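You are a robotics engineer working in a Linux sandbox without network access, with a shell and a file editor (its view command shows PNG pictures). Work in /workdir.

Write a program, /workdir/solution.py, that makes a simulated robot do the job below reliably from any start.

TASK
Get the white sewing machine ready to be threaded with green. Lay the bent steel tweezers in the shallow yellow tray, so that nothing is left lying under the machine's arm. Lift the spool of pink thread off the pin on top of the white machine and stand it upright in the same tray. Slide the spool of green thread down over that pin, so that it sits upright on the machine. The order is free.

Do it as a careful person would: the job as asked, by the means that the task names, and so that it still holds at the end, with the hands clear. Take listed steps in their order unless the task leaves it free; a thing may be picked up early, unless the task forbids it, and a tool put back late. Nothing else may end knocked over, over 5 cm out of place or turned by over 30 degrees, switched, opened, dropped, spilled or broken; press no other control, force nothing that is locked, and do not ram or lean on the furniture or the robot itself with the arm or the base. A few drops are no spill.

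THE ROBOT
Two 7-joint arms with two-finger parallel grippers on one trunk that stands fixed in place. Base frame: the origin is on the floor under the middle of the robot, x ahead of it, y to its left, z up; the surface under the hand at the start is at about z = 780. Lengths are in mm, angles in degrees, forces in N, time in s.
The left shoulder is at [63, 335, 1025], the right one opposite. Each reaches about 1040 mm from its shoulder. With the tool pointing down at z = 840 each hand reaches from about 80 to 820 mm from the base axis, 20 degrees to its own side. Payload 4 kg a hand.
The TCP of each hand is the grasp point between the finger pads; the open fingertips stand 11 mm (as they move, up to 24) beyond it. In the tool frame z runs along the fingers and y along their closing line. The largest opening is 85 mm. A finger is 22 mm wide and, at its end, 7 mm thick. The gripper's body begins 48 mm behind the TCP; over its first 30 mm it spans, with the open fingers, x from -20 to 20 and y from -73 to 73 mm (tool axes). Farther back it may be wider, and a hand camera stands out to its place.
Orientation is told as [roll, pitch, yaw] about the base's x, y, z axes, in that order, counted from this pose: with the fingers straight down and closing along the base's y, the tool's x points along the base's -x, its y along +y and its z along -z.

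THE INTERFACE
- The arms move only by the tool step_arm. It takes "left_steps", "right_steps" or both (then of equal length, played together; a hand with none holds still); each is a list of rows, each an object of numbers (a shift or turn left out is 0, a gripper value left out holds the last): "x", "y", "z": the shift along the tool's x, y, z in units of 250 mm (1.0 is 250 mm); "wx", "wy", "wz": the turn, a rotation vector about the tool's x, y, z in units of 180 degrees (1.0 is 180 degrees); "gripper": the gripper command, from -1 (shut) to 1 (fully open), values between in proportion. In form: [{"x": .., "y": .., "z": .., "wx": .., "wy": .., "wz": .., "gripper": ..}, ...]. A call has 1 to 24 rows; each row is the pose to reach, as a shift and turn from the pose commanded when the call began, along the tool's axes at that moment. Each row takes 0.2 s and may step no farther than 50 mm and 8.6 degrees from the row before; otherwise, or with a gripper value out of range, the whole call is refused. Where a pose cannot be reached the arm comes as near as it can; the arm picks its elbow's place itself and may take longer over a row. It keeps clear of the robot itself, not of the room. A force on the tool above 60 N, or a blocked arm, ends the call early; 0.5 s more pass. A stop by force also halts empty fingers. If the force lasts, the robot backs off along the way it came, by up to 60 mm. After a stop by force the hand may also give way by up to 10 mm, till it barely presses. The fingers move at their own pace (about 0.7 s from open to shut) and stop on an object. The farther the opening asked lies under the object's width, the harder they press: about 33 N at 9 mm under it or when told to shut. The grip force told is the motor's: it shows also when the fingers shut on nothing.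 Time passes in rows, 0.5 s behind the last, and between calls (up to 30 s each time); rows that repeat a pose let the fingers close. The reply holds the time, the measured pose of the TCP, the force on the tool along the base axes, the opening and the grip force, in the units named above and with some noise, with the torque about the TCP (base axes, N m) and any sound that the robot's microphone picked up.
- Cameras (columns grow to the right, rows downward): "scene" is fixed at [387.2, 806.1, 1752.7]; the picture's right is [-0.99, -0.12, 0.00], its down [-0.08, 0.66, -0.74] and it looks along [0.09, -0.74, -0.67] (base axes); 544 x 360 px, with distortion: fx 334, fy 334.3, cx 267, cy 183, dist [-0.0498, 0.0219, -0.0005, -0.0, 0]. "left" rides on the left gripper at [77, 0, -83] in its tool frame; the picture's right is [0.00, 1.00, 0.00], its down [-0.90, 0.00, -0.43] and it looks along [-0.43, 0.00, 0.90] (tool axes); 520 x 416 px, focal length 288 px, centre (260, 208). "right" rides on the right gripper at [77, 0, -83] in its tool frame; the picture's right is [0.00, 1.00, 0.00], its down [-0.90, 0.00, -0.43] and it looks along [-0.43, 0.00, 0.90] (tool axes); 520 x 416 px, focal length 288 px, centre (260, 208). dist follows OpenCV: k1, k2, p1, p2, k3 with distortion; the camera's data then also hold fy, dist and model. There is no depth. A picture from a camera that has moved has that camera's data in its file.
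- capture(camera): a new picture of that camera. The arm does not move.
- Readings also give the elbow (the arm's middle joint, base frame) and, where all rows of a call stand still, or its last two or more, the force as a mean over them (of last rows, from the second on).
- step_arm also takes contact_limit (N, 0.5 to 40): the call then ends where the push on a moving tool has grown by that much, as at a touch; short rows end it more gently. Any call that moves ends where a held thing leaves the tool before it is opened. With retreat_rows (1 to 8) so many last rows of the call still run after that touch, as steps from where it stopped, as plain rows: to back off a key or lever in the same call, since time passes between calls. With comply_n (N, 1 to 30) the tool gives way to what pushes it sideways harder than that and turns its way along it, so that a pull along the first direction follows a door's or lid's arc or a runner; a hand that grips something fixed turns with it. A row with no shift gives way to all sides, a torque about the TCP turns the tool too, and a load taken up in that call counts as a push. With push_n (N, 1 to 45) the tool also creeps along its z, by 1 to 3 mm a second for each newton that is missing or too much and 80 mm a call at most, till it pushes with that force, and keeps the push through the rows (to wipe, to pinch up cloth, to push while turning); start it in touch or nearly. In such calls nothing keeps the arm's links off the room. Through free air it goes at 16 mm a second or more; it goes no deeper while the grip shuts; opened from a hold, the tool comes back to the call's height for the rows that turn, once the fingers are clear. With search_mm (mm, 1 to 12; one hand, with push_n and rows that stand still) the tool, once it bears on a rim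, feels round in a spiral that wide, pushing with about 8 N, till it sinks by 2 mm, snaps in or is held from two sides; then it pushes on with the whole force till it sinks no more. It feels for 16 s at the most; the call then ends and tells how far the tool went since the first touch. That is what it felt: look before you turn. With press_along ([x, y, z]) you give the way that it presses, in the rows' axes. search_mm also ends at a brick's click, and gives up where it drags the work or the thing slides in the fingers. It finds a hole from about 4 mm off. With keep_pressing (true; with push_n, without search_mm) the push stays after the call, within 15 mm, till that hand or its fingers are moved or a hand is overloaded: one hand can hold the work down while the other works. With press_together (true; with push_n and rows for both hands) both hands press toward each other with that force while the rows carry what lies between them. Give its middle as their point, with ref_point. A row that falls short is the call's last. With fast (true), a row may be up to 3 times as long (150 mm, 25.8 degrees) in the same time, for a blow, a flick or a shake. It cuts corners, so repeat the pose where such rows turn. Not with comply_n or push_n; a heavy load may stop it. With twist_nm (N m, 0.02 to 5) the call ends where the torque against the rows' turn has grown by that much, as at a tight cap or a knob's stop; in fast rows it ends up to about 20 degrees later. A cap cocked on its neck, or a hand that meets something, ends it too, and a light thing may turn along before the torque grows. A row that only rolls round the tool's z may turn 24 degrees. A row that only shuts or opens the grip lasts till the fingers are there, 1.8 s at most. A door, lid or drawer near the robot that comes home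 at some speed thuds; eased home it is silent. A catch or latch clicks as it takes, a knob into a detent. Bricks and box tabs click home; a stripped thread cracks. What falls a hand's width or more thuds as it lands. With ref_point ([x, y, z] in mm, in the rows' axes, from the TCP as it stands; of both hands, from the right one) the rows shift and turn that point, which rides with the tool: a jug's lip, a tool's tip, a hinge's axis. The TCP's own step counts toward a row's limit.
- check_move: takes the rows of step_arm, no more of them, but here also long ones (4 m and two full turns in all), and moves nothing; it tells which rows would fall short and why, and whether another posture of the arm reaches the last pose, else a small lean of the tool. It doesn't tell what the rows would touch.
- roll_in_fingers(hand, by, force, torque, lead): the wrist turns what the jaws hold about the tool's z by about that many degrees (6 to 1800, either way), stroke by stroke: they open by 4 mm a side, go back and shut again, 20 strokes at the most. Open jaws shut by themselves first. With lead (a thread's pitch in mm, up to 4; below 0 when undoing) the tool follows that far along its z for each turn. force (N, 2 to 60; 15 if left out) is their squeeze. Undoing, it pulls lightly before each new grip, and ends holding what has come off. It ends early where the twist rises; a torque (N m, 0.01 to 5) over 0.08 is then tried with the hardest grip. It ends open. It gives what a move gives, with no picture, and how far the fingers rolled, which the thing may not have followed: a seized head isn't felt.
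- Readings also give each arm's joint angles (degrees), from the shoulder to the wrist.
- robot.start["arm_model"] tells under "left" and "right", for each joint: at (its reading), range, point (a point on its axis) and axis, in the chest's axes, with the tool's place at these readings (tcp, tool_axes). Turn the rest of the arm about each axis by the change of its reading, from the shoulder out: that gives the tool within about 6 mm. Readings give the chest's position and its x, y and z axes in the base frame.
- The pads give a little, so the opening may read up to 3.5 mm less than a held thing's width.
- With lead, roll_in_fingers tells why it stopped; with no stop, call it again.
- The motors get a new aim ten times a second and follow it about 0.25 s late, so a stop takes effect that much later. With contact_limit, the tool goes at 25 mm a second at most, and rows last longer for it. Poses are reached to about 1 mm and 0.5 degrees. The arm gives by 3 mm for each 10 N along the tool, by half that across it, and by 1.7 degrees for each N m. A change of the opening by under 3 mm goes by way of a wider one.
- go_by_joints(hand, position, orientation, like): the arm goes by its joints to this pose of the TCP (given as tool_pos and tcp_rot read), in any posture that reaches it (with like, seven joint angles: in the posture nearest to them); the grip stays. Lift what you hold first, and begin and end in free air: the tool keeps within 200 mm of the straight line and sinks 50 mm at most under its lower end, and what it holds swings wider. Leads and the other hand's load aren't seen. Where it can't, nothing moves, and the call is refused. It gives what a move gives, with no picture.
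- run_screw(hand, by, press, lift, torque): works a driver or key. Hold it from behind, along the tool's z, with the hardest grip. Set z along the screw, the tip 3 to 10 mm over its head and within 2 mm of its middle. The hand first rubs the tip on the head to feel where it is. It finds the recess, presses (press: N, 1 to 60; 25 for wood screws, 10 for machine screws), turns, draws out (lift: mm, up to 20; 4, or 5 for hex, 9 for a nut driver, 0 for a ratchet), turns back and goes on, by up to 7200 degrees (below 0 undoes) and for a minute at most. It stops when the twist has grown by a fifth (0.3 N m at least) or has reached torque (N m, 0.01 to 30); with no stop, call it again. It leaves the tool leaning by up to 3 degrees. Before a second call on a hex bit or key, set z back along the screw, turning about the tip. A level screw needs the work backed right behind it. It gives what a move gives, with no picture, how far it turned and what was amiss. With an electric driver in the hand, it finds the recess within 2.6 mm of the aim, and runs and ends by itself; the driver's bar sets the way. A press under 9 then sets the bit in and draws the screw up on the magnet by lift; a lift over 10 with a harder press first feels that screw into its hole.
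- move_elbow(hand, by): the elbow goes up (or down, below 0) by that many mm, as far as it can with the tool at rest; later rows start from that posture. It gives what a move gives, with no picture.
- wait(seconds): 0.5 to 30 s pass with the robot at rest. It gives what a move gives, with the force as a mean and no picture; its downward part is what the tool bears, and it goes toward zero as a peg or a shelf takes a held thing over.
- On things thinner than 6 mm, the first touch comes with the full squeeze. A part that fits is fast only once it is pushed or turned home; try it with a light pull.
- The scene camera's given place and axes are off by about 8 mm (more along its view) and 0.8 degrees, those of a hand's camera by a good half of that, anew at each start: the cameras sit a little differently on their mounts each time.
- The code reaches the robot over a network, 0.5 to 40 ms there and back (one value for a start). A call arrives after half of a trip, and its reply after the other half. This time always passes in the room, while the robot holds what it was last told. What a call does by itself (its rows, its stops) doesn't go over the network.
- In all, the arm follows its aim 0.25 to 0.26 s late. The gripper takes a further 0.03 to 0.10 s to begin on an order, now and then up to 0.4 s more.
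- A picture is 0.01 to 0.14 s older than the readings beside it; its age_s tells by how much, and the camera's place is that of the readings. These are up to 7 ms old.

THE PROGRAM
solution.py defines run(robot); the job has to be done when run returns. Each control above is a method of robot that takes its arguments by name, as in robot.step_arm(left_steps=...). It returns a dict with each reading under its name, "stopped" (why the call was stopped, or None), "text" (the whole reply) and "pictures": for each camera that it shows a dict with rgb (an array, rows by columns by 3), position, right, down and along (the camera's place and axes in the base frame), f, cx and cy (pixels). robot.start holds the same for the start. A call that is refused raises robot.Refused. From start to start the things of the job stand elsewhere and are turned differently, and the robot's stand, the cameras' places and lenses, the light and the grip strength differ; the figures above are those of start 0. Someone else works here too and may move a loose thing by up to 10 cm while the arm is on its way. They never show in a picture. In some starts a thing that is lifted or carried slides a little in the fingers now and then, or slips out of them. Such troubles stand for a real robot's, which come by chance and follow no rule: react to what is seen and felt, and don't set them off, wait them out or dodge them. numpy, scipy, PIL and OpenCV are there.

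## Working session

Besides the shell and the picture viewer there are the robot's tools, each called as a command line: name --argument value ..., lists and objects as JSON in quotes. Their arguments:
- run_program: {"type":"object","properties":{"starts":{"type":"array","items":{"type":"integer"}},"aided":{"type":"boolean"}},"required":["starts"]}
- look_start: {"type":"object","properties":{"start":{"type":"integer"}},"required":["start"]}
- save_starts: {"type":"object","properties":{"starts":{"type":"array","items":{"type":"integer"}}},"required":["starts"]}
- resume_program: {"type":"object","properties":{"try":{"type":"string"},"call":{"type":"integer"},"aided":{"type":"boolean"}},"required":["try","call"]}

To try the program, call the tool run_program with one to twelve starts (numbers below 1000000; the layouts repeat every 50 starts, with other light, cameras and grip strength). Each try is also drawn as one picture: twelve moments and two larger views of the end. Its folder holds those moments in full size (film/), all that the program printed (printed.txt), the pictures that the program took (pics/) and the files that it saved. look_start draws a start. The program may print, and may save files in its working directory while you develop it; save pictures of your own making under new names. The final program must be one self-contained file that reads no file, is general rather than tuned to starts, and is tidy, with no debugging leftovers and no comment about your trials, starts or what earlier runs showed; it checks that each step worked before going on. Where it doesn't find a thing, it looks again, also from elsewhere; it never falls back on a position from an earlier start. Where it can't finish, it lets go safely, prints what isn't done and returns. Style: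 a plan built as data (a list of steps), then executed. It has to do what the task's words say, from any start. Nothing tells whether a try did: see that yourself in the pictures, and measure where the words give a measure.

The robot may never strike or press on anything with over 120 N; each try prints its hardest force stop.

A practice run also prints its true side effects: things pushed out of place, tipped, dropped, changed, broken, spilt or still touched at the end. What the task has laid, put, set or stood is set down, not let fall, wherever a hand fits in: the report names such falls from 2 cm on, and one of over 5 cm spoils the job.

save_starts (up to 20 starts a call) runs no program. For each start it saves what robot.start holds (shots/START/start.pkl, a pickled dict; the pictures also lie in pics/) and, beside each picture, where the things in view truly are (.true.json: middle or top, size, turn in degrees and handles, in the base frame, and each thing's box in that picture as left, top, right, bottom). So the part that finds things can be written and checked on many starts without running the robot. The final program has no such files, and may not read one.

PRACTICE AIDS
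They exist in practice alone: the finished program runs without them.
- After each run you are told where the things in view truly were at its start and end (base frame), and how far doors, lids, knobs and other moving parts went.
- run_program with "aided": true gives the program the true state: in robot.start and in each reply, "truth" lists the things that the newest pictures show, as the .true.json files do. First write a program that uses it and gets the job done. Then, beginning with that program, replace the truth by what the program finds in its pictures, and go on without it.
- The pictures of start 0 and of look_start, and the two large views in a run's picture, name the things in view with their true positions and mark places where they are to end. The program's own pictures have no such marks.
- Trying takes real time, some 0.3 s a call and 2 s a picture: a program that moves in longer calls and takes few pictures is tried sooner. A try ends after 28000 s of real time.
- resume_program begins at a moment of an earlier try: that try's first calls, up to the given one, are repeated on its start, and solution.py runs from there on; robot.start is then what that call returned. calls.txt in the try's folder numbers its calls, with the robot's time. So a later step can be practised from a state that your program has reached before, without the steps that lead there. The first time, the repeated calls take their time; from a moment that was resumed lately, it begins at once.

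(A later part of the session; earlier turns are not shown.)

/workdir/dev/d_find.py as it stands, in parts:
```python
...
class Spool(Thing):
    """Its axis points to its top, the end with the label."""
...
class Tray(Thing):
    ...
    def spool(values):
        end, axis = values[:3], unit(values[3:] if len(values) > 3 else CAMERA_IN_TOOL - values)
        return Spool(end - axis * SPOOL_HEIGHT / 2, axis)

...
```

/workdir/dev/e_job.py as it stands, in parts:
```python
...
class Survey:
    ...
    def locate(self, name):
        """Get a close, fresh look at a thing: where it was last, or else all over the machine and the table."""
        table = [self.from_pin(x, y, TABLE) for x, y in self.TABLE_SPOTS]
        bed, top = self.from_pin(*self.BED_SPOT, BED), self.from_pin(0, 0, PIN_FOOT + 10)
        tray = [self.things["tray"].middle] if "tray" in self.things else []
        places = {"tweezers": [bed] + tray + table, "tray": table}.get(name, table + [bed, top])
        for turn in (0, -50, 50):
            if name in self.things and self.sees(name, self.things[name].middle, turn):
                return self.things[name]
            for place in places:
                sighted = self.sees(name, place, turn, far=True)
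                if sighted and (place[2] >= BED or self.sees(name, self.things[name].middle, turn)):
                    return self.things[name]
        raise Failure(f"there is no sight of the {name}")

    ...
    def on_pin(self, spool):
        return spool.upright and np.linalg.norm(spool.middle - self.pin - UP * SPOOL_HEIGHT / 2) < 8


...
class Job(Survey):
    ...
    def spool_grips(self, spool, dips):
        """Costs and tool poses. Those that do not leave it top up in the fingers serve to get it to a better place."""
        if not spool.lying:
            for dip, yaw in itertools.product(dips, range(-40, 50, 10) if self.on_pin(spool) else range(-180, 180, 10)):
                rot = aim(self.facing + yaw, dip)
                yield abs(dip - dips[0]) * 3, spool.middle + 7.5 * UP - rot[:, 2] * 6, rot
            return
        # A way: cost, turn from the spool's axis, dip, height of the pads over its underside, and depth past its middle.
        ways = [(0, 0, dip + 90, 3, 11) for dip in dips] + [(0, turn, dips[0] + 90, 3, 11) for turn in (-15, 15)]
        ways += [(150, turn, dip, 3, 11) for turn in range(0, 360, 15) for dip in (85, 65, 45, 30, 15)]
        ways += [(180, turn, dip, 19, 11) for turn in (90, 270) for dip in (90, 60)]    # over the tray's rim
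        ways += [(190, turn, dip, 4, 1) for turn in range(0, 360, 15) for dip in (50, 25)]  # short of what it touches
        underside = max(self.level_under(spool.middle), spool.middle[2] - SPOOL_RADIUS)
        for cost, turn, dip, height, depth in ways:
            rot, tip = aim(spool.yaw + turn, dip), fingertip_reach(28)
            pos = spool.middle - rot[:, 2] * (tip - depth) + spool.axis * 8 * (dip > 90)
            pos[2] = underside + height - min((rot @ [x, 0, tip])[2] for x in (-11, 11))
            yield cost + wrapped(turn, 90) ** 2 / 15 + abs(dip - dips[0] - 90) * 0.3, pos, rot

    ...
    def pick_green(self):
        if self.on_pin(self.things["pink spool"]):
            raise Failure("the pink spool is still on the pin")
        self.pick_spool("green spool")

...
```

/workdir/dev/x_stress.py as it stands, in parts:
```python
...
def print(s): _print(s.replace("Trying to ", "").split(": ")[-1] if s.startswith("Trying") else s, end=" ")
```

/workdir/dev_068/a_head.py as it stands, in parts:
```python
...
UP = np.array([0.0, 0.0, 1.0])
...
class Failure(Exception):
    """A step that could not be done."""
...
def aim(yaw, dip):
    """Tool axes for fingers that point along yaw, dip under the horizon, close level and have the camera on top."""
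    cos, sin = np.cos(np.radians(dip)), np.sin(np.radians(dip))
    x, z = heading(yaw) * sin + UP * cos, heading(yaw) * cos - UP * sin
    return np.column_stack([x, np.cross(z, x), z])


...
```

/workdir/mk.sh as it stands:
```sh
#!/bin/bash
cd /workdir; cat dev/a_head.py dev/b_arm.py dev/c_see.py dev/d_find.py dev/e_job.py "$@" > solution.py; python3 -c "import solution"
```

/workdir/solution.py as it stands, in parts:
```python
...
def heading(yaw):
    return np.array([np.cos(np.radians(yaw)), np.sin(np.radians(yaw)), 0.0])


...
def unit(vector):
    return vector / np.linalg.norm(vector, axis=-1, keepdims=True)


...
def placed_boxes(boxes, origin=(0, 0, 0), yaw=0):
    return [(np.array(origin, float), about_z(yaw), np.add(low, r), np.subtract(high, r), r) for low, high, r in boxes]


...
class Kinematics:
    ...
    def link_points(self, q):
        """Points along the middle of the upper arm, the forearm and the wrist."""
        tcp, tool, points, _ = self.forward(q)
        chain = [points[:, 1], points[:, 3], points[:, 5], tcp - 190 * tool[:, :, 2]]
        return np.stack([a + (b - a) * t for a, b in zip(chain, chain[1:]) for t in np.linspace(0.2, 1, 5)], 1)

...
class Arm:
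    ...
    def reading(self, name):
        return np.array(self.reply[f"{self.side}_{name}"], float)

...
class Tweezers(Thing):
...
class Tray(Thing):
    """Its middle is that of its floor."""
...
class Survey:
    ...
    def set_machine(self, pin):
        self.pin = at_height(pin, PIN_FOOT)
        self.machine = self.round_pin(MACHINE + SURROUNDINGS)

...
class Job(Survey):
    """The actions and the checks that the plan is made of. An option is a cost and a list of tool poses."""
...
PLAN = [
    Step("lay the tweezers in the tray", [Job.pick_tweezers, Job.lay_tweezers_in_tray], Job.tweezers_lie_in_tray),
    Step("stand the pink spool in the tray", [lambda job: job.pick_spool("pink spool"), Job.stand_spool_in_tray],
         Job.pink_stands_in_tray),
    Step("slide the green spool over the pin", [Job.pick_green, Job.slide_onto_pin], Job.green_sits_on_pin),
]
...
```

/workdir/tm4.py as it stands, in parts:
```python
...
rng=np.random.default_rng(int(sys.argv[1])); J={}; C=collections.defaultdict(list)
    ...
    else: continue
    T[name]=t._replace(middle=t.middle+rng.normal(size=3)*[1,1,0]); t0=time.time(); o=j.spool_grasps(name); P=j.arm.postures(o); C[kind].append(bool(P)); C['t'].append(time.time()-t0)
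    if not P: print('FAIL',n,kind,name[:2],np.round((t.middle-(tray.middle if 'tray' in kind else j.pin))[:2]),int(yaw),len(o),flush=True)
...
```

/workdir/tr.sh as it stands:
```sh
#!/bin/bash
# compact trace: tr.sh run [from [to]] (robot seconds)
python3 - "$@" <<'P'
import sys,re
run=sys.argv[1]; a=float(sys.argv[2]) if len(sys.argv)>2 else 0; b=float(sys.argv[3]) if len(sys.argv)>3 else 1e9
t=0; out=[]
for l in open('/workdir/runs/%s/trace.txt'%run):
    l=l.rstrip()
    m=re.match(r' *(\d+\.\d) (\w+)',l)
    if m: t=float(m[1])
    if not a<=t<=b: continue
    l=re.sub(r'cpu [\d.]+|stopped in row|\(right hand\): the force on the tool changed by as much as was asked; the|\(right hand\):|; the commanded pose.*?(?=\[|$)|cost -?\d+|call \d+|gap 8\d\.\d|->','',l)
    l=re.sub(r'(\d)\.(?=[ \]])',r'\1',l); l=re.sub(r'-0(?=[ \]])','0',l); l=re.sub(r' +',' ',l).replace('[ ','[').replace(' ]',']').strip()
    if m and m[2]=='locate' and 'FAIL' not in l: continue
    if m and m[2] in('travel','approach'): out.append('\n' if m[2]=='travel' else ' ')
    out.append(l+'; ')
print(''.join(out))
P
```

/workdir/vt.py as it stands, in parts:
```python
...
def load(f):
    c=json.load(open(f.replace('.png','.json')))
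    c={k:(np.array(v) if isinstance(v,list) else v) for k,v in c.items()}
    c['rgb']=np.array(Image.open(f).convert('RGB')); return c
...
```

View /workdir/pics/z.png

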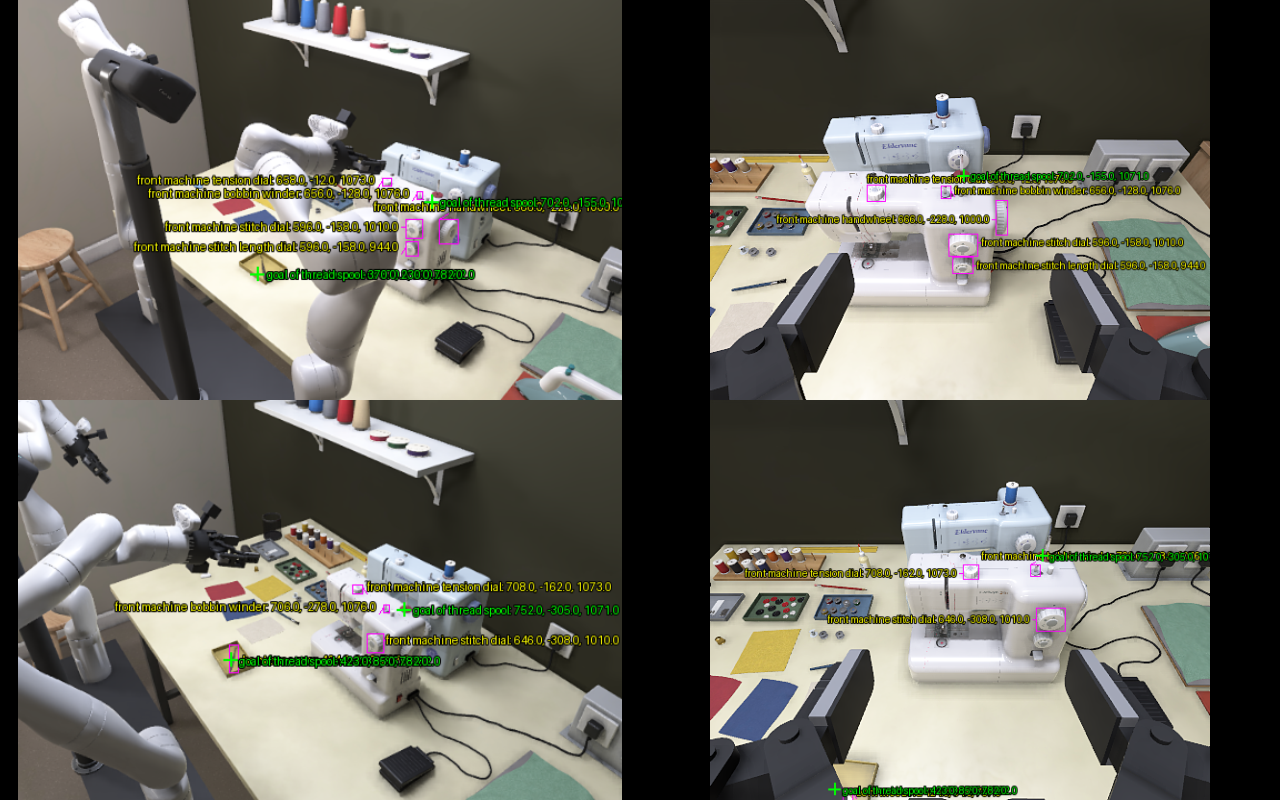

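```bash
cd /workdir; python3 - <<'P'
p='dev/e_job.py'; s=open(p).read()
def rep(a,b):
    global s
    assert s.count(a)==1,a; s=s.replace(a,b)
rep('''        raise Failure(f"there is no sight of the {name}")''','''        if name in self.fallen:     # it is not where it was thought to have landed
            self.things.pop(name, None)
        raise Failure(f"there is no sight of the {name}")''')
rep('''        if self.on_pin(self.things["pink spool"]):''','''        if "pink spool" in self.things and self.on_pin(self.things["pink spool"]):''')
rep('''                yield abs(dip - dips[0]) * 3, spool.middle + 7.5 * UP - rot[:, 2] * 6, rot
            return
''','''                yield abs(dip - dips[0]) * 3, spool.middle + 7.5 * UP - rot[:, 2] * 6, rot
            for dip, yaw in itertools.product(() if self.on_pin(spool) else (dips[0], 45), range(-180, 180, 15)):
                rot = aim(self.facing + yaw, dip)
                yield 150 + dip, spool.middle + 5 * UP - rot[:, 2] * 18, rot    # by the tips, where it is tight
            return
''')
rep("# A way: cost, turn from the spool's axis, dip, height of the pads over its underside, and depth past its middle.","# A way: cost, turn from the spool's axis, dip, height of the pads over its underside, depth past its middle.")
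open(p,'w').write(s)
t=open('tm4.py').read()
t=t.replace("    T[name]=t._replace(","    if os.environ.get('ST'): t=Spool(t.middle+7.5*UP-np.cross(UP,t.axis)*rng.uniform(0,15),UP*rng.choice([1,-1]))\n    T[name]=t._replace(")
open('tm4.py','w').write(t)
P
awk 'length>120' dev/?_{head,arm,see,find,job}.py 2>/dev/null; grep -n 'things\[' dev/e_job.py | grep -v '"tray"' | cut -c1-150
(ST=1 timeout 500 python3 tm4.py 1 50 > t1.txt 2>&1 &) ; timeout 500 python3 tm.py 3 9 13 26 10 2>&1 | cut -c1-300; sleep 45; cat t1.txt
```

```text
27:        return [box for name in self.things if name not in (*without, self.held) for box in self.things[name].boxes()]
78:            self.things[name] = thing._replace(middle=at_height(thing.middle, self.level_under(thing.middle) + 4))
102:        if not (rough and name in self.things and np.linalg.norm(thing.middle - self.things[name].middle) < 25):
103:            self.things[name] = thing
124:        return top_first(view, spool, self.things[name].axis if name in self.things else UP)
172:            if name in self.things and self.sees(name, self.things[name].middle, turn):
173:                return self.things[name]
176:                if sighted and (place[2] >= BED or self.sees(name, self.things[name].middle, turn)):
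177:                    return self.things[name]
203:                    self.facing, self.things["pink spool"] = facing, spool
234:            seen = self.look(self.things[target].middle if target == "tweezers" else None)
278:        self.things[self.held] = self.hold.moved(*self.arm.measured())
303:        tweezers, options = self.things["tweezers"], []
319:        tweezers, options = self.things["tweezers"], []
410:        spool, options = self.things[name], []
428:        spool = self.things[name]
620:        if "pink spool" in self.things and self.on_pin(self.things["pink spool"]):
3 twee y0 d25 c23; tray y57 d26 c4; pink y-10 d29 c-11; tray y75 d34 c-19; gree y80 d29 c-30; - y19 d30 c-8;The job is done.
   sim 133 cpu 19.3 0 [] []
9 twee y0 d25 c23; tray y57 d26 c4; pink y-10 d29 c-11; tray y75 d34 c-19; gree y130 d29 c-30; - y29 d29 c-8;The job is done.
   sim 147 cpu 18.6 0 [] []
13 twee y0 d25 c23; tray y57 d26 c4; pink y9 d26 c5; tray y14 d25 c-25; gree y40 d26 c-30; - y9 d26 c-6;The job is done.
   sim 141 cpu 18.1 0 [] []
26 twee y0 d25 c70; tray y123 d39 c55; pink y20 d29 c-8; tray y105 d34 c-19; gree y130 d29 c-30; - y40 d29 c-8;The job is done.
   sim 156 cpu 21.7 0 [] []
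10 twee y0 d25 c46; tray y123 d40 c55; pink y-10 d29 c-11; tray y105 d34 c-19; gree y110 d29 c-30; - y20 d29 c-8;The job is done.
   sim 154 cpu 20.0 0 [] []
FAIL 26 pedal gr [-143. -154.] 168 0
FAIL 17 left gr [ 11. 300.] 178 14
FAIL 3 bed gr [-28. 168.] -29 0
FAIL 13 left pi [ 17. 451.] 0 15
FAIL 26 right pi [ 23. -77.] 25 2
FAIL 9 bed gr [-25. 237.] 182 1
FAIL 9 other pi [-483.  275.] 140 18
FAIL 13 other pi [-312.  147.] 150 17
FAIL 3 left gr [-19. 288.] 175 2
FAIL 17 left pi [104. 384.] 307 2
FAIL 22 other pi [-507.  397.] 270 10
FAIL 3 left pi [ 55. 386.] 0 2
FAIL 13 left gr [-25. 394.] 15 51
FAIL 10 left gr [-97. 288.] 177 1
{'pedal': '0.83/6', 't': '1.12/50', 'other': '0.67/9', 'intray': '1.00/6', 'right': '0.75/4', 'left': '0.42/12', 'bed': '0.33/3', 'bytray': '1.00/7', 'bedfront': '1.00/3'}
```

```bash
cd /workdir; cat dev/x_res.py; grep -n "pic 3[23] " runs/069_start531/trace.txt; python3 - <<'P'
import pickle
L=pickle.load(open('runs/069_start531/log.pkl','rb')); e=L[32]; print({k:e[k] for k in('pin','facing','mount','gains','things')})
P
```

```text
_init = Job.__init__
def init(j, robot):
    _init(j, robot)
    j.set_machine(np.array([852, -205, 1071.]))
    j.things = {"tray": Tray(np.array([520, 180, 782.]), heading(90)), "tweezers": Tweezers(np.array([522, 181, 786.]), heading(57)),
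                "green spool": Spool(np.array([405, -141, 801.5]), UP), "pink spool": Spool(np.array([812, -205, 1075.]), UP)}
    j.fallen = {"pink spool"}
    links = j.left.kinematics.link_points(j.left.reading("joint angles"))[0, 2::3]
    j.fixtures += placed_boxes([(point - 70, point + 70, 70) for point in [*links, j.LEFT_PARKING]])
Job.__init__ = init
PLAN[:] = PLAN[1:2]
154:   pic 32 call 218 gap 85.1 
160:   pic 33 call 224 gap 85.1 
{'pin': array([ 802.00780838, -254.08454391, 1071.        ]), 'facing': 0.29999999999957083, 'mount': array([ 1.68749953, -4.79345484, -6.66964935, -0.09027886]), 'gains': array([0.9541461 , 1.        , 1.04166073]), 'things': {'pink spool': (array([480.27841852, 105.73803938, 801.45249971]), array([0., 0., 1.])), 'green spool': (array([ 707.85789936, -164.69439375,  863.        ]), array([0.01983374, 0.51578642, 0.85648759])), 'tray': (array([468.61018756, 132.73462453, 782.        ]), array([-0.00211065,  0.99999777,  0.        ])), 'tweezers': (array([461.42870871, 128.0316523 , 786.        ]), array([0.5      , 0.8660254, 0.       ]))}}
```

```bash
cd /workdir; cat > dev/x_res2.py <<'P'

_init = Job.__init__
def init(j, robot):
    _init(j, robot)
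    j.facing = .3; j.set_machine(np.array([802, -254.1, 1071.]))
    j.things = {"tray": Tray(np.array([468.6, 132.7, 782.]), heading(90)), "tweezers": Tweezers(np.array([461, 128, 786.]), heading(60)),
                "green spool": Spool(np.array([708, -165, 863.]), unit(np.array([0, .5, .86]))), "pink spool": Spool(np.array([480, 106, 801.5]), UP)}
    j.fallen = {"green spool"}
    links = j.left.kinematics.link_points(j.left.reading("joint angles"))[0, 2::3]
    j.fixtures += placed_boxes([(point - 70, point + 70, 70) for point in [*links, j.LEFT_PARKING]])
Job.__init__ = init
PLAN[:] = PLAN[2:]
P
./mk.sh dev/x_log.py dev/x_res2.py
```

```text
(no output)
```

resume_program --try "069_start531" --call 218 --aided true

```text
start 531: the program ran to its end; ended at 563 s after 61 calls; force stops 0; side effects: spool pink was dropped, not set down; spool green was dropped, not set down; picture: runs/070_start531/film.png
truly, at the start (base frame, mm): bent tweezers middle [768.0, -126.0, 865.0], turned 62.0 degrees; empty parts tray top [470.0, 130.0, 782.0], turned -90.0 degrees; thread spool middle [802.0, -255.0, 1093.0], turned 96.0 degrees; thread spool middle [454.0, -250.0, 801.0], turned -153.0 degrees; front machine spool pin top [802.0, -255.0, 1071.0], turned -90.0 degrees
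truly, at the end (base frame, mm): bent tweezers middle [463.0, 128.0, 783.0], turned 60.0 degrees; empty parts tray top [470.0, 131.0, 782.0], turned -90.0 degrees; thread spool middle [481.0, 101.0, 804.0], turned -32.0 degrees; thread spool middle [801.0, -256.0, 1093.0], turned 177.0 degrees; front machine spool pin top [802.0, -255.0, 1071.0], turned -90.0 degrees; front machine tension dial middle [758.0, -112.0, 1073.0], turned to 80.0 degrees (shut 0.0, open 200.0); front machine stitch dial middle [696.0, -258.0, 1010.0], turned to 0.0 degrees (shut 0.0, open 180.0); front machine bobbin winder middle [756.0, -228.0, 1076.0], slid to 0.0 (shut 0.0, open 10.0)
truly, parts that move: front machine tension dial turns from 0 (shut) to 200 (open) degrees: 80 at the start, 80 to 80 on the way, 80 at the end; front machine stitch dial turns from 0 (shut) to 180 (open) degrees: 0 at the start, 0 to 0 on the way, 0 at the end; front machine bobbin winder slides from 0 (shut) to 10 (open) mm: 0 at the start, 0 to 0 on the way, 0 at the end; front machine stitch length dial turns from 0 (shut) to 120 (open) degrees: 40 at the start, 40 to 40 on the way, 40 at the end; front machine reverse lever slides from 0 (shut) to 13 (open) mm: -0 at the start, -0 to -0 on the way, -0 at the end; front machine handwheel turns from 0 (shut) to 360 (open) degrees: -0 at the start, -0 to -0 on the way, -0 at the end; tweezers leg turns from 0 (shut) to 3 (open) degrees: -0 at the start, -0 to 3.1 on the way, -0 at the end; front machine presser foot slides from 0 (shut) to 9 (open) mm: -0 at the start, -0 to -0 on the way, -0 at the end
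Trying to slide the green spool over the pin: the green spool has to be laid down and taken anew.
The job is done.
```

```bash
cd /workdir; ./tr.sh 070_start531 | cut -c1-520; ./mk.sh; awk 'length>120' solution.py | wc -l; wc -l solution.py; python3 -m pyflakes solution.py 2>&1 | head
```

```text
443.7 travel [582 -132 927] yaw -14 dip 26; pic 0; saw gr err[1 1 0] 180/180; 
447.1 travel [578 -162 880] yaw -14 dip 29; pic 1; saw gr err[1 0 0] 180/180;  449.8 approach green spool [645 -181 875] yaw -14 dip 29; shut green spool gap 27.6 [-4.9 -0.6 20.3] [-87 0 50]; 
469.7 travel [402 -182 919] yaw 90 dip 119; pic 2 gap 27.6 hold [-4.9 -0.6 20.3] gr err[-1 0 -1] 90/90 y-89; saw;  471.6 approach [402 -182 809] yaw 90 dip 119; stop 14 [402 -181.8 808.9] [0 -0.4 0.7] gap 27.6; 478.5 lower [402 -182 809] -0.3; 479.4 release 39.0; 
491.5 travel [368 -325 889] yaw 75 dip 33; pic 3; saw gr err[-1 3 0] 90/90 y-90 | pi err[-1 5 -2] 0/0 | tr err[-1 2 0] 0; 
506.4 travel [401 -258 921] yaw -90 dip 119; pic 4; saw gr err[0 0 0] 90/90 y-90 | pi err[-1 5 -2] 0/0 | tr err[-1 2 0] 0;  509.6 approach green spool [402 -210 869] yaw -90 dip 119; shut green spool gap 27.4 [-6.9 0 20.3] [87 0 -50]; 
530.3 travel [729 -267 1165] yaw 10 dip 29; pic 5 gap 27.2 hold [-9.7 0.1 24.6] gr err[2 0 -2] 9/9; saw;  532.6 approach [783 -258 1110] yaw 10 dip 21; stop 6 [782 -259 1156] [-1 -0.3 1.6] gap 27.2; 539.1 lower [783 -258 1110] 45.6; pic 6 gap 27.2 hold [-9.6 0 24.6] gr err[1 0 -1] 0/0; 540.1 seated False; stop 2 it sank and bears again, or is held from two sides; the com [783.3 -258.9 1109.5] [-0.6 0.7 0.7] gap 27.2; pic 7 gap 27.2 hold [-8.9 0 22.1] gr err[0 0 0] 1/0; 548.2 seated True; 549.4 release 46; 
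553.9 travel [675 -290 1157] yaw 15 dip 26; pic 8; saw gr err[1 2 -1] 0/0; 
557.8 travel [677 -288 1156] yaw 15 dip 26; pic 9; saw gr err[1 2 -1] 0/0; 
563.0 travel [385 -150 1300] yaw 0 dip 22; 
0
1551 solution.py
python3.13: No module named pyflakes
```

```bash
cd /workdir; cat dev/c_see.py dev/d_find.py | cut -c1-125 | head -c 29500
```

```text
# ---------------------------------------------------------------- pictures

Outline = namedtuple("Outline", "pixels normals tinted shown")


class View:
    """A picture of the hand camera. mount corrects its place in the tool frame and its roll, gains its colour cast."""
    GLARE = 0.45    # pixels by which what is bright spills over an edge

    def __init__(self, picture, gap, mount=(0, 0, 0, 0), gains=1):
        self.rgb = np.minimum(picture["rgb"] * gains, 255).astype(np.float32)
        self.white = cv2.GaussianBlur(self.rgb.min(axis=2), (0, 0), 0.6)
        red, green, blue = cv2.GaussianBlur(self.rgb, (0, 0), 0.8).transpose(2, 0, 1)
        greenness, pinkness = 5 * (green - np.maximum(red, blue)) + 30, 1.5 * (red - green) - 10
        self.plain = 200 - np.clip(np.maximum(greenness, pinkness), 0, 200)
        self.focal, self.centre = picture["f"], np.array([picture["cx"], picture["cy"]]) - 0.5
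        self.gap = gap
        self.given_axes = np.column_stack([picture["right"], picture["down"], picture["along"]])
        tilt = heading(CAMERA_TILT)
        self.tool_rot = self.given_axes @ np.array([[0, 1, 0], [-tilt[0], 0, -tilt[1]], [-tilt[1], 0, tilt[0]]])
        self.tool_pos = np.array(picture["position"]) - self.tool_rot @ CAMERA_IN_TOOL
        self.set_mount(mount)
        self.clear = np.ones(self.white.shape, np.float32)

    def set_mount(self, mount):
        self.position = self.from_tool(CAMERA_IN_TOOL + mount[:3])
        self.axes = self.given_axes @ about_z(mount[3])

    def from_tool(self, points):
        return self.tool_pos + np.asarray(points, float) @ self.tool_rot.T

    def project(self, points):
        local = (np.asarray(points, float) - self.position) @ self.axes
        return self.centre + self.focal * local[..., :2] / np.maximum(local[..., 2:], 1)

    def rays(self, pixels):
        flat = (np.asarray(pixels, float) - self.centre) / self.focal
        return np.concatenate([flat, np.ones_like(flat[..., :1])], -1) @ self.axes.T

    def on_plane(self, pixels, z):
        """Where the rays through the pixels meet a level plane; far away for those that miss it."""
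        rays = self.rays(pixels)
        length = (z - self.position[2]) / rays[..., 2:]
        return self.position + rays * np.where(length > 0, length, 1e5)

    def sample(self, image, pixels):
        return cv2.remap(image, pixels.astype(np.float32), None, cv2.INTER_LINEAR, borderValue=0)

    def hide(self, points):
        """Leave out the part of the picture that these points enclose."""
        hull = cv2.convexHull(np.round(self.project(points)).astype(np.int32))
        cv2.fillConvexPoly(self.clear, hull, 0)

    def hide_hand(self):
        half, tip = self.gap / 2, fingertip_reach(self.gap)
        for side in (1, -1):
            pad = block((-11, 11), (half - 0.5, half + 7.5), (tip + 0.5, tip - 38), n=2)
            pad += block((-8, 8), (half, half + 16), (tip - 4, tip - 38), n=2)
            links = block((-14, 14), (half + 6, half + 40), (tip - 38, tip - 50), n=2)
            links += block((-20, 20), (half + 4, half + 20), (tip - 38, tip - 50), n=2)
            links += block((-20, 20), (5, 80), (-72, -80), n=2)
            for part in (pad, links):
                self.hide(self.from_tool(np.array(part) * [1, side, 1]))
        self.hide(self.from_tool(block((-32, 32), (-40, 40), (-66, -80), n=2)))

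    def trace(self, points, tangents, darker, tinted=False, shown=True):
        """Points on edges as pixels, each with a normal toward the darker or, if tinted, more coloured side."""
        pixels = self.project(points)
        along = unit(self.project(points + 0.1 * tangents) - pixels + 1e-9)
        normals = along[:, ::-1] * [1, -1]
        toward = np.sum((self.project(points + 0.1 * darker) - pixels) * normals, axis=1, keepdims=True)
        return Outline(pixels, normals * np.where(toward < 0, -1, 1), tinted, shown)

    def edges(self, outline, reach):
        """How far along each normal the nearest fall in brightness lies, if there is one, and if it is in view."""
        offsets = np.arange(-reach - 1, reach + 1.1, 0.5)
        places = outline.pixels[:, None] + offsets[:, None] * outline.normals[:, None]
        tinted = np.reshape(outline.tinted, (-1, 1))
        profile = np.where(tinted, self.sample(self.plain, places), self.sample(self.white, places))
        fall = (profile[:, :-2] - profile[:, 2:]) / (profile.mean(axis=1, keepdims=True) + 40)
        best = 1 + np.argmax((fall * np.exp(-0.5 * (offsets[1:-1] / reach) ** 2))[:, 1:-1], axis=1)
        before, peak, after = (fall[np.arange(len(fall)), best + k] for k in (-1, 0, 1))
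        between = np.clip((after - before) / np.maximum(2 * (2 * peak - before - after), 1e-6), -1, 1)
        either_side = places[:, len(offsets) // 2 + np.array([-2, 2])]
        seen = outline.shown & (self.sample(self.clear, either_side).min(axis=1) > 0.99)
        return offsets[best + 1] + between / 2 - self.GLARE, seen & (peak > 0.04), seen


def support(view, outline, values, reach):
    """The share of an outline's visible points that lie on an edge, and how many are visible."""
    offset, found, seen = view.edges(outline(values), reach)
    return float(np.sum(found * np.exp(-2 * (offset / reach) ** 2)) / max(seen.sum(), 1)), float(seen.mean())


def fit_outline(view, outline, guesses, spread, reach=4, least_seen=0.5):
    """Move the most promising guesses, within spread, till the outline lies on edges; the best (support, values)."""
    def rated(values, reach):
        share, seen = support(view, outline, values, reach)
        return share * min(1, seen / least_seen), values

    def refined(guess):
        free = np.diag(spread)[:, np.array(spread) > 0]
        moved = np.zeros(free.shape[1])
        for span in (reach, reach, 3, 2, 2, 2):
            now = outline(guess + free @ moved)
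            offset, found, _ = view.edges(now, span)
            nudged = [outline(guess + free @ moved + step * 0.01) for step in free.T]
            slopes = np.column_stack([np.sum((other.pixels - now.pixels) * now.normals, 1) * 100 for other in nudged])
            weights = found / (1 + (2.5 * offset / span) ** 2)
            moved += np.linalg.solve((slopes.T * weights) @ slopes + np.eye(len(moved)),
                                     (slopes.T * weights) @ offset - moved)
        return rated(guess + free @ moved, 2)

    ranked = sorted((rated(np.array(guess, float), reach) for guess in guesses), key=lambda item: -item[0])
    return max((refined(guess) for _, guess in ranked[:4]), key=lambda item: item[0], default=(0, None))


def segment(start, end, darker, count):
    """A straight edge as rows of point, tangent and direction to its darker side."""
    start, end = np.array(start, float), np.array(end, float)
    return np.hstack([np.linspace(start, end, count), np.tile(np.r_[unit(end - start), darker], (count, 1))])


def finger_outline(view, mount):
    half, tip = view.gap / 2, fingertip_reach(view.gap)
    edges = np.vstack([segment((-11, half, tip - 7), (-11, half, tip - 35), (1, 1, 0), 14),
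                       segment((-5, half - 0.2, tip), (5, half - 0.2, tip), (0, 1, -1), 8),
                       segment((10, half + 1.5, tip - 1.5), (10, half + 5.5, tip - 1.5), (0, 0, -1), 8),
                       segment((11, half + 6.6, tip - 3), (11, half + 6.6, tip - 7), (0, -1, 0), 5),
                       segment((-11, half + 1, tip - 37.3), (-11, half + 5, tip - 37.3), (0, 0, 1), 6)])
    edges = np.vstack([edges, edges * ([1, -1, 1] * 3)])
    moved = copy.copy(view)
    moved.set_mount(mount)
    return moved.trace(view.from_tool(edges[:, :3]), edges[:, 3:6] @ view.tool_rot.T, edges[:, 6:] @ view.tool_rot.T)


def spool_outline(view, middle, axis):
    """The hole and the rim of the end that faces the camera, and the border of the thread."""
    sight = view.position - middle
    axis = unit(axis) * (1 if sight @ axis >= 0 else -1)
    near = unit(sight - axis * (sight @ axis))
    side = np.cross(axis, near)

    def arc(height, radius, first, last, count, darker):
        angles = np.radians(np.linspace(first, last, count))[:, None]
        out = near * np.cos(angles) + side * np.sin(angles)
        points = middle + axis * height + out * radius
        return np.hstack([points, np.cross(axis, out), out * darker[0] + axis * darker[1]])

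    top, rim, thread = SPOOL_HEIGHT / 2, SPOOL_RADIUS - 0.3, SPOOL_RADIUS - 1
    grazing = heading(np.degrees(np.arccos(min(1, thread / (sight @ near + 1e-6)))))
    end = np.vstack([arc(top, 3.5, 0, 330, 12, (-1, 0)), arc(top, rim, 110, 250, 10, (1, 0)),
                     arc(top - 1.2, rim, -60, 60, 14, (1, -1))])
    body = [arc(2.7 - top, thread, -60, 60, 14, (0, 1))]
    for out in (near * grazing[0] + side * grazing[1] * sign for sign in (1, -1)):
        body.append(segment(middle + out * thread + axis * (5 - top), middle + out * thread + axis * 4, -out, 7))
    edges = np.vstack([end, *body])
    on_body, points = np.arange(len(edges)) >= len(end), edges[:, :3] - middle
    past_end = points + (sight - points) * ((top - points @ axis) / ((sight - points) @ axis + 1e-6))[:, None]
    shown = ~on_body | (np.linalg.norm(past_end - axis * top, axis=1) > rim + 0.5)
    return view.trace(edges[:, :3], edges[:, 3:6], edges[:, 6:], on_body, shown)


def tray_outline(view, x, y, yaw):
    """The tray's silhouette: the foot of the walls that face the camera, and the rim of the others."""
    middle, edges = np.array([x, y, 0]), []
    for k in range(4):
        out, along = heading(yaw + 90 * k), heading(yaw + 90 * k + 90)
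        wall = middle + out * TRAY_OUTER[k % 2]
        wall += UP * TABLE if (view.position - wall) @ out > 0 else UP * TRAY_RIM - out * 0.8
        half = along * (TRAY_OUTER[1 - k % 2] - 4)
        edges.append(segment(wall - half, wall + half, -out, 20))
    edges = np.vstack(edges)
    return view.trace(edges[:, :3], edges[:, 3:6], edges[:, 6:])


# ---------------------------------------------------------------- finding things

class Thing(namedtuple("Thing", "middle axis")):
    """Where a thing is, and the way its long axis points."""

    @property
    def yaw(self):
        return yaw_of(self.axis)

    def moved(self, shift, rot):
        return type(self)(shift + rot @ self.middle, rot @ self.axis)

    def relative_to(self, shift, rot):
        return self.moved(-rot.T @ shift, rot.T)

    def along(self, *distances):
        return self.middle + np.array(distances)[:, None] * self.axis

    def boxes(self):
        return placed_boxes(self.shape, self.middle, self.yaw)


class Spool(Thing):
    """Its axis points to its top, the end with the label."""

    @property
    def upright(self):
        return self.axis[2] > 0.9

    @property
    def lying(self):
        return abs(self.axis[2]) < 0.7

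    @property
    def shape(self):
        half = np.roll([SPOOL_HEIGHT / 2, SPOOL_RADIUS, SPOOL_RADIUS], 0 if self.lying else 2)
        return [(-half, half, 5)]

    def points(self):
        return np.vstack([self.along(-22, 0, 22) + side for side in block((-12, 12), (-14, 14), (-12, 12), n=2)])


class Tweezers(Thing):
    shape = [([-TWEEZERS_LENGTH / 2, -4, -4], [TWEEZERS_LENGTH / 2, 4, 7], 2)]

    def points(self):
        return self.along(*np.linspace(-TWEEZERS_LENGTH / 2, TWEEZERS_LENGTH / 2, 17))


class Tray(Thing):
    """Its middle is that of its floor."""
    shape = [([61, -45, -20], [65, 45, 16], 0), ([-65, -45, -20], [-61, 45, 16], 0),
             ([-65, 41, -20], [65, 45, 16], 0), ([-65, -45, -20], [65, -41, 16], 0)]

    def inside(self, points):
        """How far inside the walls each point lies."""
        return (TRAY_INNER - np.abs((points - self.middle) @ about_z(self.yaw))[..., :2]).min(axis=-1)

    def diagonals(self):
        return [self.yaw + turn for turn in (33, -33, 147, -147)]


def colour_mask(view, colour, paleness=0.7):
    red, green, blue = cv2.GaussianBlur(view.rgb, (0, 0), 0.8).transpose(2, 0, 1)
    if colour == "pink":
        mask = (red > 1.6 * green + 8) & (blue > 0.75 * green) & (blue < red)
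    elif colour == "green":
        mask = (green > 1.04 * red + 1) & (green > 1.15 * blue + 1) & (2 * green > 1.17 * (red + blue)) & (red < 130)
    else:
        mask = (blue < paleness * green) & (red > 0.92 * green) & (red < 1.45 * green) & (green > 30)
    return (mask & (view.clear > 0)).astype(np.uint8)


def blobs(mask, least):
    """The pixels of each patch of a mask."""
    count, labels, stats, _ = cv2.connectedComponentsWithStats(mask)
    return [np.argwhere(labels == k)[:, ::-1] for k in range(1, count) if stats[k, cv2.CC_STAT_AREA] >= least]


def find_mount(view):
    """How the camera sits on the hand, from the outline of the fingertips: roughly first, then closely."""
    mount, outline = np.zeros(4), functools.partial(finger_outline, view)
    for across, along, count, reach in ((15, 24, 9, 12), (3, 6, 7, 4)):
        shifts = block((-across, across), (-across, across), (-along, along), n=count)
        shifts = shifts @ (view.given_axes.T @ view.tool_rot)
        share, mount = fit_outline(view, outline, mount + np.c_[shifts, np.zeros(len(shifts))], [5, 5, 5, 0.5], reach)
    return mount if share > 0.6 else None


def find_gains(view):
    """The factors that take out the picture's colour cast, from the grey edges of the finger pads."""
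    half, tip = view.gap / 2, fingertip_reach(view.gap)
    edge = np.array(block((11, 11), (half + 2, half + 5), (tip - 8, tip - 32), n=7))
    grey = np.median(view.sample(view.rgb, view.project(view.from_tool([edge, edge * [1, -1, 1]]))), axis=(0, 1))
    return PAD_GREY * grey[1] / grey


def find_facing(view, pin):
    """How the machine is turned, from where the bobbin's red spot lies round its pin."""
    yaws, sizes = np.arange(-45, 45, 0.3), np.arange(0.94, 1.06, 0.005)
    points = at_height(pin, BED) + np.array([[about_z(yaw) @ BOBBIN_MARK * size for yaw in yaws] for size in sizes])
    red, green, _ = cv2.GaussianBlur(view.rgb, (0, 0), 0.8).transpose(2, 0, 1)
    redness = view.sample(view.clear * (red - green) / (red + green + 40), view.project(points))
    spots = (cv2.GaussianBlur(redness, (0, 0), 1.5) - cv2.GaussianBlur(redness, (0, 0), 6)).max(axis=0)
    return float(yaws[spots.argmax()]) if spots.max() > 0.04 else None


def thread_share(view, mask, spool):
    """How much of the thread that faces the camera has the colour."""
    sight = view.position - spool.middle
    axis = spool.axis * np.sign(sight @ spool.axis)
    near = unit(sight - axis * (sight @ axis))
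    points = [spool.middle + 13 * (near * np.cos(a) + np.cross(axis, near) * np.sin(a)) + axis * height
              for a in np.linspace(-0.6, 0.6, 7) for height in np.linspace(-12, 4, 7)]
    return float(view.sample(mask.astype(np.float32), view.project(points)[None]).mean())


def hole_depth(view, end, axis):
    """How much darker than its surroundings the middle of a spool's end is; None where that end does not show."""
    sight = unit(view.position - end)
    one = unit(np.cross(axis, sight))
    ring = np.array([one * x + np.cross(axis, one) * y for x, y, _ in map(heading, range(0, 360, 30))])
    centres = end + np.vstack([ring * radius for radius in (0, 1.5, 3)])[:, None]
    hole, label = (view.project(centres + ring * radius) for radius in (1.5, 6.5))
    if sight @ axis < 0.3 or view.sample(view.clear, hole).min() < 0.99:
        return None
    inner, outer = (view.sample(view.white, pixels) + 5 for pixels in (hole, label))
    return 1 - (inner.mean(axis=1) / np.percentile(outer, 25, axis=1)).min()


def top_first(view, spool, expected):
    """The spool with its axis toward the end that has the hole; the expected way where no end shows."""
    axis = spool.axis * np.sign((view.position - spool.middle) @ spool.axis)
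    depth = hole_depth(view, spool.middle + axis * SPOOL_HEIGHT / 2, axis)
    return spool._replace(axis=axis if (axis @ expected >= 0 if depth is None else depth > 0.15) else -axis)


def fit_spools(view, mask, starts, reach):
    """From groups of guesses with their spread, the fits (score, spool) in which outline and colour both agree."""
    def outline(values):
        return spool_outline(view, values[:3], values[3:])

    for guesses, spread in starts:
        share, values = fit_outline(view, outline, guesses, spread, reach)
        spool = Spool(values[:3], unit(values[3:]))
        thread = thread_share(view, mask, spool)
        if min(share, thread) > 0.5:
            yield share + thread, spool


def lying_guesses(place, spread):
    return [([np.r_[place + heading(yaw + turn) * shift, heading(yaw + turn)] for turn in (0, 15, 30, 45)
              for shift in range(-12, 13, 4)], spread) for yaw in (0, 60, 120)]


def find_spools(view, colour, levels, rests):
    """Fits of spools of a colour that stand or lie on one of the levels; rests(point, level) says where they can."""
    mask = colour_mask(view, colour)
    for pixels, level in itertools.product(blobs(mask, 8), levels):
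        places = [view.on_plane(pixels.mean(axis=0), level + height) for height in (14, 0, 7, 21)]
        pixel = np.linalg.norm(places[0] - view.position) / view.focal
        if rests(places[0], level) and 50 < len(pixels) * pixel ** 2 < 2600:
            standing = [np.r_[place[:2], level + SPOOL_HEIGHT / 2, UP] for place in places], [10, 10, 0.3, 0, 0, 0]
            starts = [standing, *lying_guesses(places[0], [10, 10, 0.5, 0.3, 0.3, 0])]
            yield from fit_spools(view, mask, starts, reach=4 + 2 // pixel)


def find_hanging_spools(view, colour, body):
    """Fits of spools that hang by their thread beside the machine's body; their size tells how far away they are."""
    mask = colour_mask(view, colour)
    for pixels, area in itertools.product(blobs(mask, 150), (400, 550, 750, 950)):
        sight = unit(view.rays(pixels.mean(axis=0)))
        place = view.position + sight * view.focal * np.sqrt(area / len(pixels))
        starts = lying_guesses(place, [20, 20, 20, 0.3, 0.3, 0.1]) if clearance(body, place) < 70 else []
        for score, spool in fit_spools(view, mask, starts, reach=6):
            nearer = spool.middle - sight * np.arange(30)[:, None]
            possible = nearer[(clearance(body, nearer) > 10) & ~hidden(body, view.position, nearer)]
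            if len(possible) and clearance(body, possible[0]) < 50 and possible[0, 2] > BED:
                yield score - 0.15, spool._replace(middle=possible[0])      # a freer fit has to be a better one


def best_of(fits):
    return max(fits, key=lambda fit: fit[0], default=(0, None))[1]


def find_held_spool(view):
    """The spool between the fingers, in the tool frame. Where no thread shows, it points at the camera."""
    def spool(values):
        end, axis = values[:3], unit(values[3:] if len(values) > 3 else CAMERA_IN_TOOL - values)
        return Spool(end - axis * SPOOL_HEIGHT / 2, axis)

    def outline(values):
        return spool_outline(view, *spool(values).moved(view.tool_pos, view.tool_rot))

    def part(values, tinted):
        whole = outline(values)
        return whole._replace(shown=whole.shown & (whole.tinted == tinted))

    ends = [(x, 0, z) for x in range(-14, 21, 2) for z in range(-14, 23, 4)]
    share, end = fit_outline(view, outline, ends, [6, 1, 6], reach=5)
    if share < 0.4:
        return None
    guesses = [np.r_[end, aim(0, dip)[2]] for dip in range(-10, 80, 4)]
    _, slanted = fit_outline(view, outline, guesses, [6, 1, 6, 0.2, 0.01, 0.2], reach=6, least_seen=1)
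    rim, _ = support(view, functools.partial(part, tinted=False), slanted, 2)
    thread, seen = support(view, functools.partial(part, tinted=True), slanted, 2)
    return spool(slanted if rim > share + 0.2 or thread > (0.22 if seen > 0.25 else 0.55) else end)


def find_tray(view, last, rests):
    """The tray, also where only a corner of it shows at the place where it was last seen."""
    def outline(values):
        return tray_outline(view, *values)

    def yellow_share(values):
        floor = np.array(block((-58, 58), (-38, 38), (0, 0), n=7)) @ about_z(values[2]).T
        pixels = view.project(at_height(values, TRAY_FLOOR) + floor)[None]
        return view.sample(yellow, pixels).sum() / max(view.sample(view.clear, pixels).sum(), 1)

    def has_walls(values):
        middle, shade = at_height(values, TRAY_FLOOR), []
        for k in range(4):
            out, along = heading(values[2] + 90 * k), heading(values[2] + 90 * k + 90)
            foot = middle + out * TRAY_INNER[k % 2] + along * np.linspace(-30, 30, 9)[:, None]
            wall, floor = view.project(foot + UP * 9)[None], view.project(foot - out * 15)[None]
            seen = view.sample(view.clear, wall) * view.sample(view.clear, floor) > 0.99
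            if unit(view.position - foot[4]) @ out < -0.25 and seen.sum() > 2:
                ratio = view.sample(view.rgb, wall)[..., 1] / (view.sample(view.rgb, floor)[..., 1] + 1)
                shade.append(np.percentile(ratio[seen], 30))
        return min(shade, default=1) < 0.8

    yellow, fits = colour_mask(view, "yellow", 0.82).astype(np.float32), []
    for paleness in (0.6, 0.7, 0.78):
        mask = cv2.morphologyEx(colour_mask(view, "yellow", paleness), cv2.MORPH_CLOSE, np.ones((5, 5)))
        for pixels in blobs(mask, 150):
            middle, size, yaw = cv2.minAreaRect(view.on_plane(pixels, TABLE + 9)[:, :2].astype(np.float32))
            if 50 < min(size) < 125 and 90 < max(size) < 170 and rests(at_height(middle, TABLE), TABLE):
                guesses = [(middle[0] + x, middle[1] + y, yaw + turn + 90 * k) for k in (0, 1) for turn in (0, -6, 6)
                           for x in (0, -7, 7) for y in (0, -7, 7)]
                fits.append(fit_outline(view, outline, guesses, [10, 10, 8], least_seen=0.6))
    fits = [fit for fit in fits if yellow_share(fit[1]) > 0.5 and has_walls(fit[1])]
    if last:
        guesses = [(last.middle[0] + x, last.middle[1] + y, last.yaw) for x in (0, -5, 5) for y in (0, -5, 5)]
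        fit = fit_outline(view, outline, guesses, [6, 6, 3], reach=5, least_seen=0.25)
        fits += [fit] if yellow_share(fit[1]) > 0.1 else []
    share, values = max(fits, key=lambda fit: fit[0], default=(0, None))
    return Tray(at_height(values, TRAY_FLOOR), heading(values[2])) if share > 0.58 else None


def surface_marks(view, points, possible, boxes):
    """How much each point of a level grid stands out from the ground round it, and which are in view."""
    pixels = view.project(points)
    flat = view.sample(view.rgb, pixels)
    ground = cv2.medianBlur(flat.astype(np.uint8), 25).astype(np.float32)
    darker = (ground - flat) / (ground.mean(axis=2, keepdims=True) + 30)
    seen = possible & (view.sample(view.clear, pixels) > 0.99) & (ground.max(axis=2) > 45)
    seen[seen] = ~hidden(boxes, view.position, points[seen]) & ~hidden(boxes, view.position, points[seen] - 3.5 * UP)
    if points[0, 0, 2] > BED:
        contrast = darker.max(axis=2).clip(0)
    else:
        tint, ground_tint = (np.ptp(image, axis=2) / (image.max(axis=2) + 30) for image in (flat, ground))
        contrast = np.abs(darker).max(axis=2) * (tint < ground_tint + 0.1)
    seen = cv2.erode(seen.astype(np.float32), np.ones((5, 5)))
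    contrast = cv2.morphologyEx(contrast * seen, cv2.MORPH_CLOSE, np.ones((7, 7)))     # glints leave holes
    return contrast ** 2 / (contrast ** 2 + 0.1 ** 2), seen


def fit_ends(view, tweezers, boxes):
    """Slide the tweezers along their line to where the picture shows edges that run with it."""
    steps = np.arange(-TWEEZERS_LENGTH / 2 - 40, TWEEZERS_LENGTH / 2 + 40.1, 0.5)
    points = tweezers.along(*steps) + np.arange(-9, 9.1, 0.5)[:, None, None] * np.cross(UP, tweezers.axis)
    pixels = view.project(points)
    strip = cv2.GaussianBlur(np.log(view.sample(view.rgb, pixels) + 30), (0, 0), sigmaX=2.5, sigmaY=1)
    across, along = (np.abs(slope).max(axis=2) for slope in np.gradient(strip, axis=(0, 1)))
    edges = (across - 1.5 * along).clip(0).max(axis=0)
    seen = (view.sample(view.clear, pixels) * ~hidden(boxes, view.position, points)).min(axis=0) > 0.99
    typical = np.percentile(edges * seen, 90) * 0.15 + 0.003
    fits = np.correlate((edges / (edges + typical) - 0.5) * seen, np.ones(int(2 * TWEEZERS_LENGTH) + 1), "valid")
    return Tweezers(tweezers.along(np.flatnonzero(fits > fits.max() - 1.5).mean() / 2 - 40)[0], tweezers.axis)


def find_tweezers(view, around, reach, rests, boxes):
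    """The strip of the tweezers' size that stands out most from the level surface round a point, and how clearly."""
    steps = np.arange(-reach, reach + 1.0)
    points = around + np.stack(np.meshgrid(steps, steps, [4.0]), -1)[:, :, 0]
    possible = rests(points, around[2])
    layers = np.dstack([*surface_marks(view, points, possible, boxes), possible]).astype(np.float32)
    half, best = int(TWEEZERS_LENGTH / 2), (0, None)
    for yaw in np.arange(0, 180, 1.5):
        turn = cv2.getRotationMatrix2D((reach, reach), yaw, 1)
        mark, seen, can = cv2.split(cv2.warpAffine(layers, turn, possible.shape))
        band = cv2.blur(mark, (1, 9))
        ridge = band - np.maximum(np.roll(band, 13, 0), np.roll(band, -13, 0))
        quarter = cv2.blur(np.minimum(ridge, 0.6), (half // 2 + 1, 3))
        before, *parts, after = (np.roll(quarter, shift * half // 4, 1) for shift in (-6, -3, -1, 1, 3, 6))
        score = np.mean(parts, axis=0) + 0.5 * np.minimum(*parts[1:3]) + 0.2 * cv2.blur(ridge, (2 * half + 1, 1))
        score -= 0.5 * np.maximum(before, after).clip(0)
        score *= (cv2.blur(seen, (2 * half + 1, 9)) > 0.6) & (cv2.blur(can, (2 * half + 1, 1)) > 0.9)
        row, column = np.unravel_index(score.argmax(), score.shape)
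        if score[row, column] > best[0]:
            middle = around + about_z(yaw) @ [column - reach, row - reach, 4]
            best = float(score[row, column]), Tweezers(middle, heading(yaw))
    return best
```

```bash
cd /workdir; cp solution.py cand_071.py; rm -rf dev_071; cp -r dev dev_071; grep -n -i -E "truth|pickle|open\(|debug|trial|start [0-9]" solution.py
```

```text
(no output)
```

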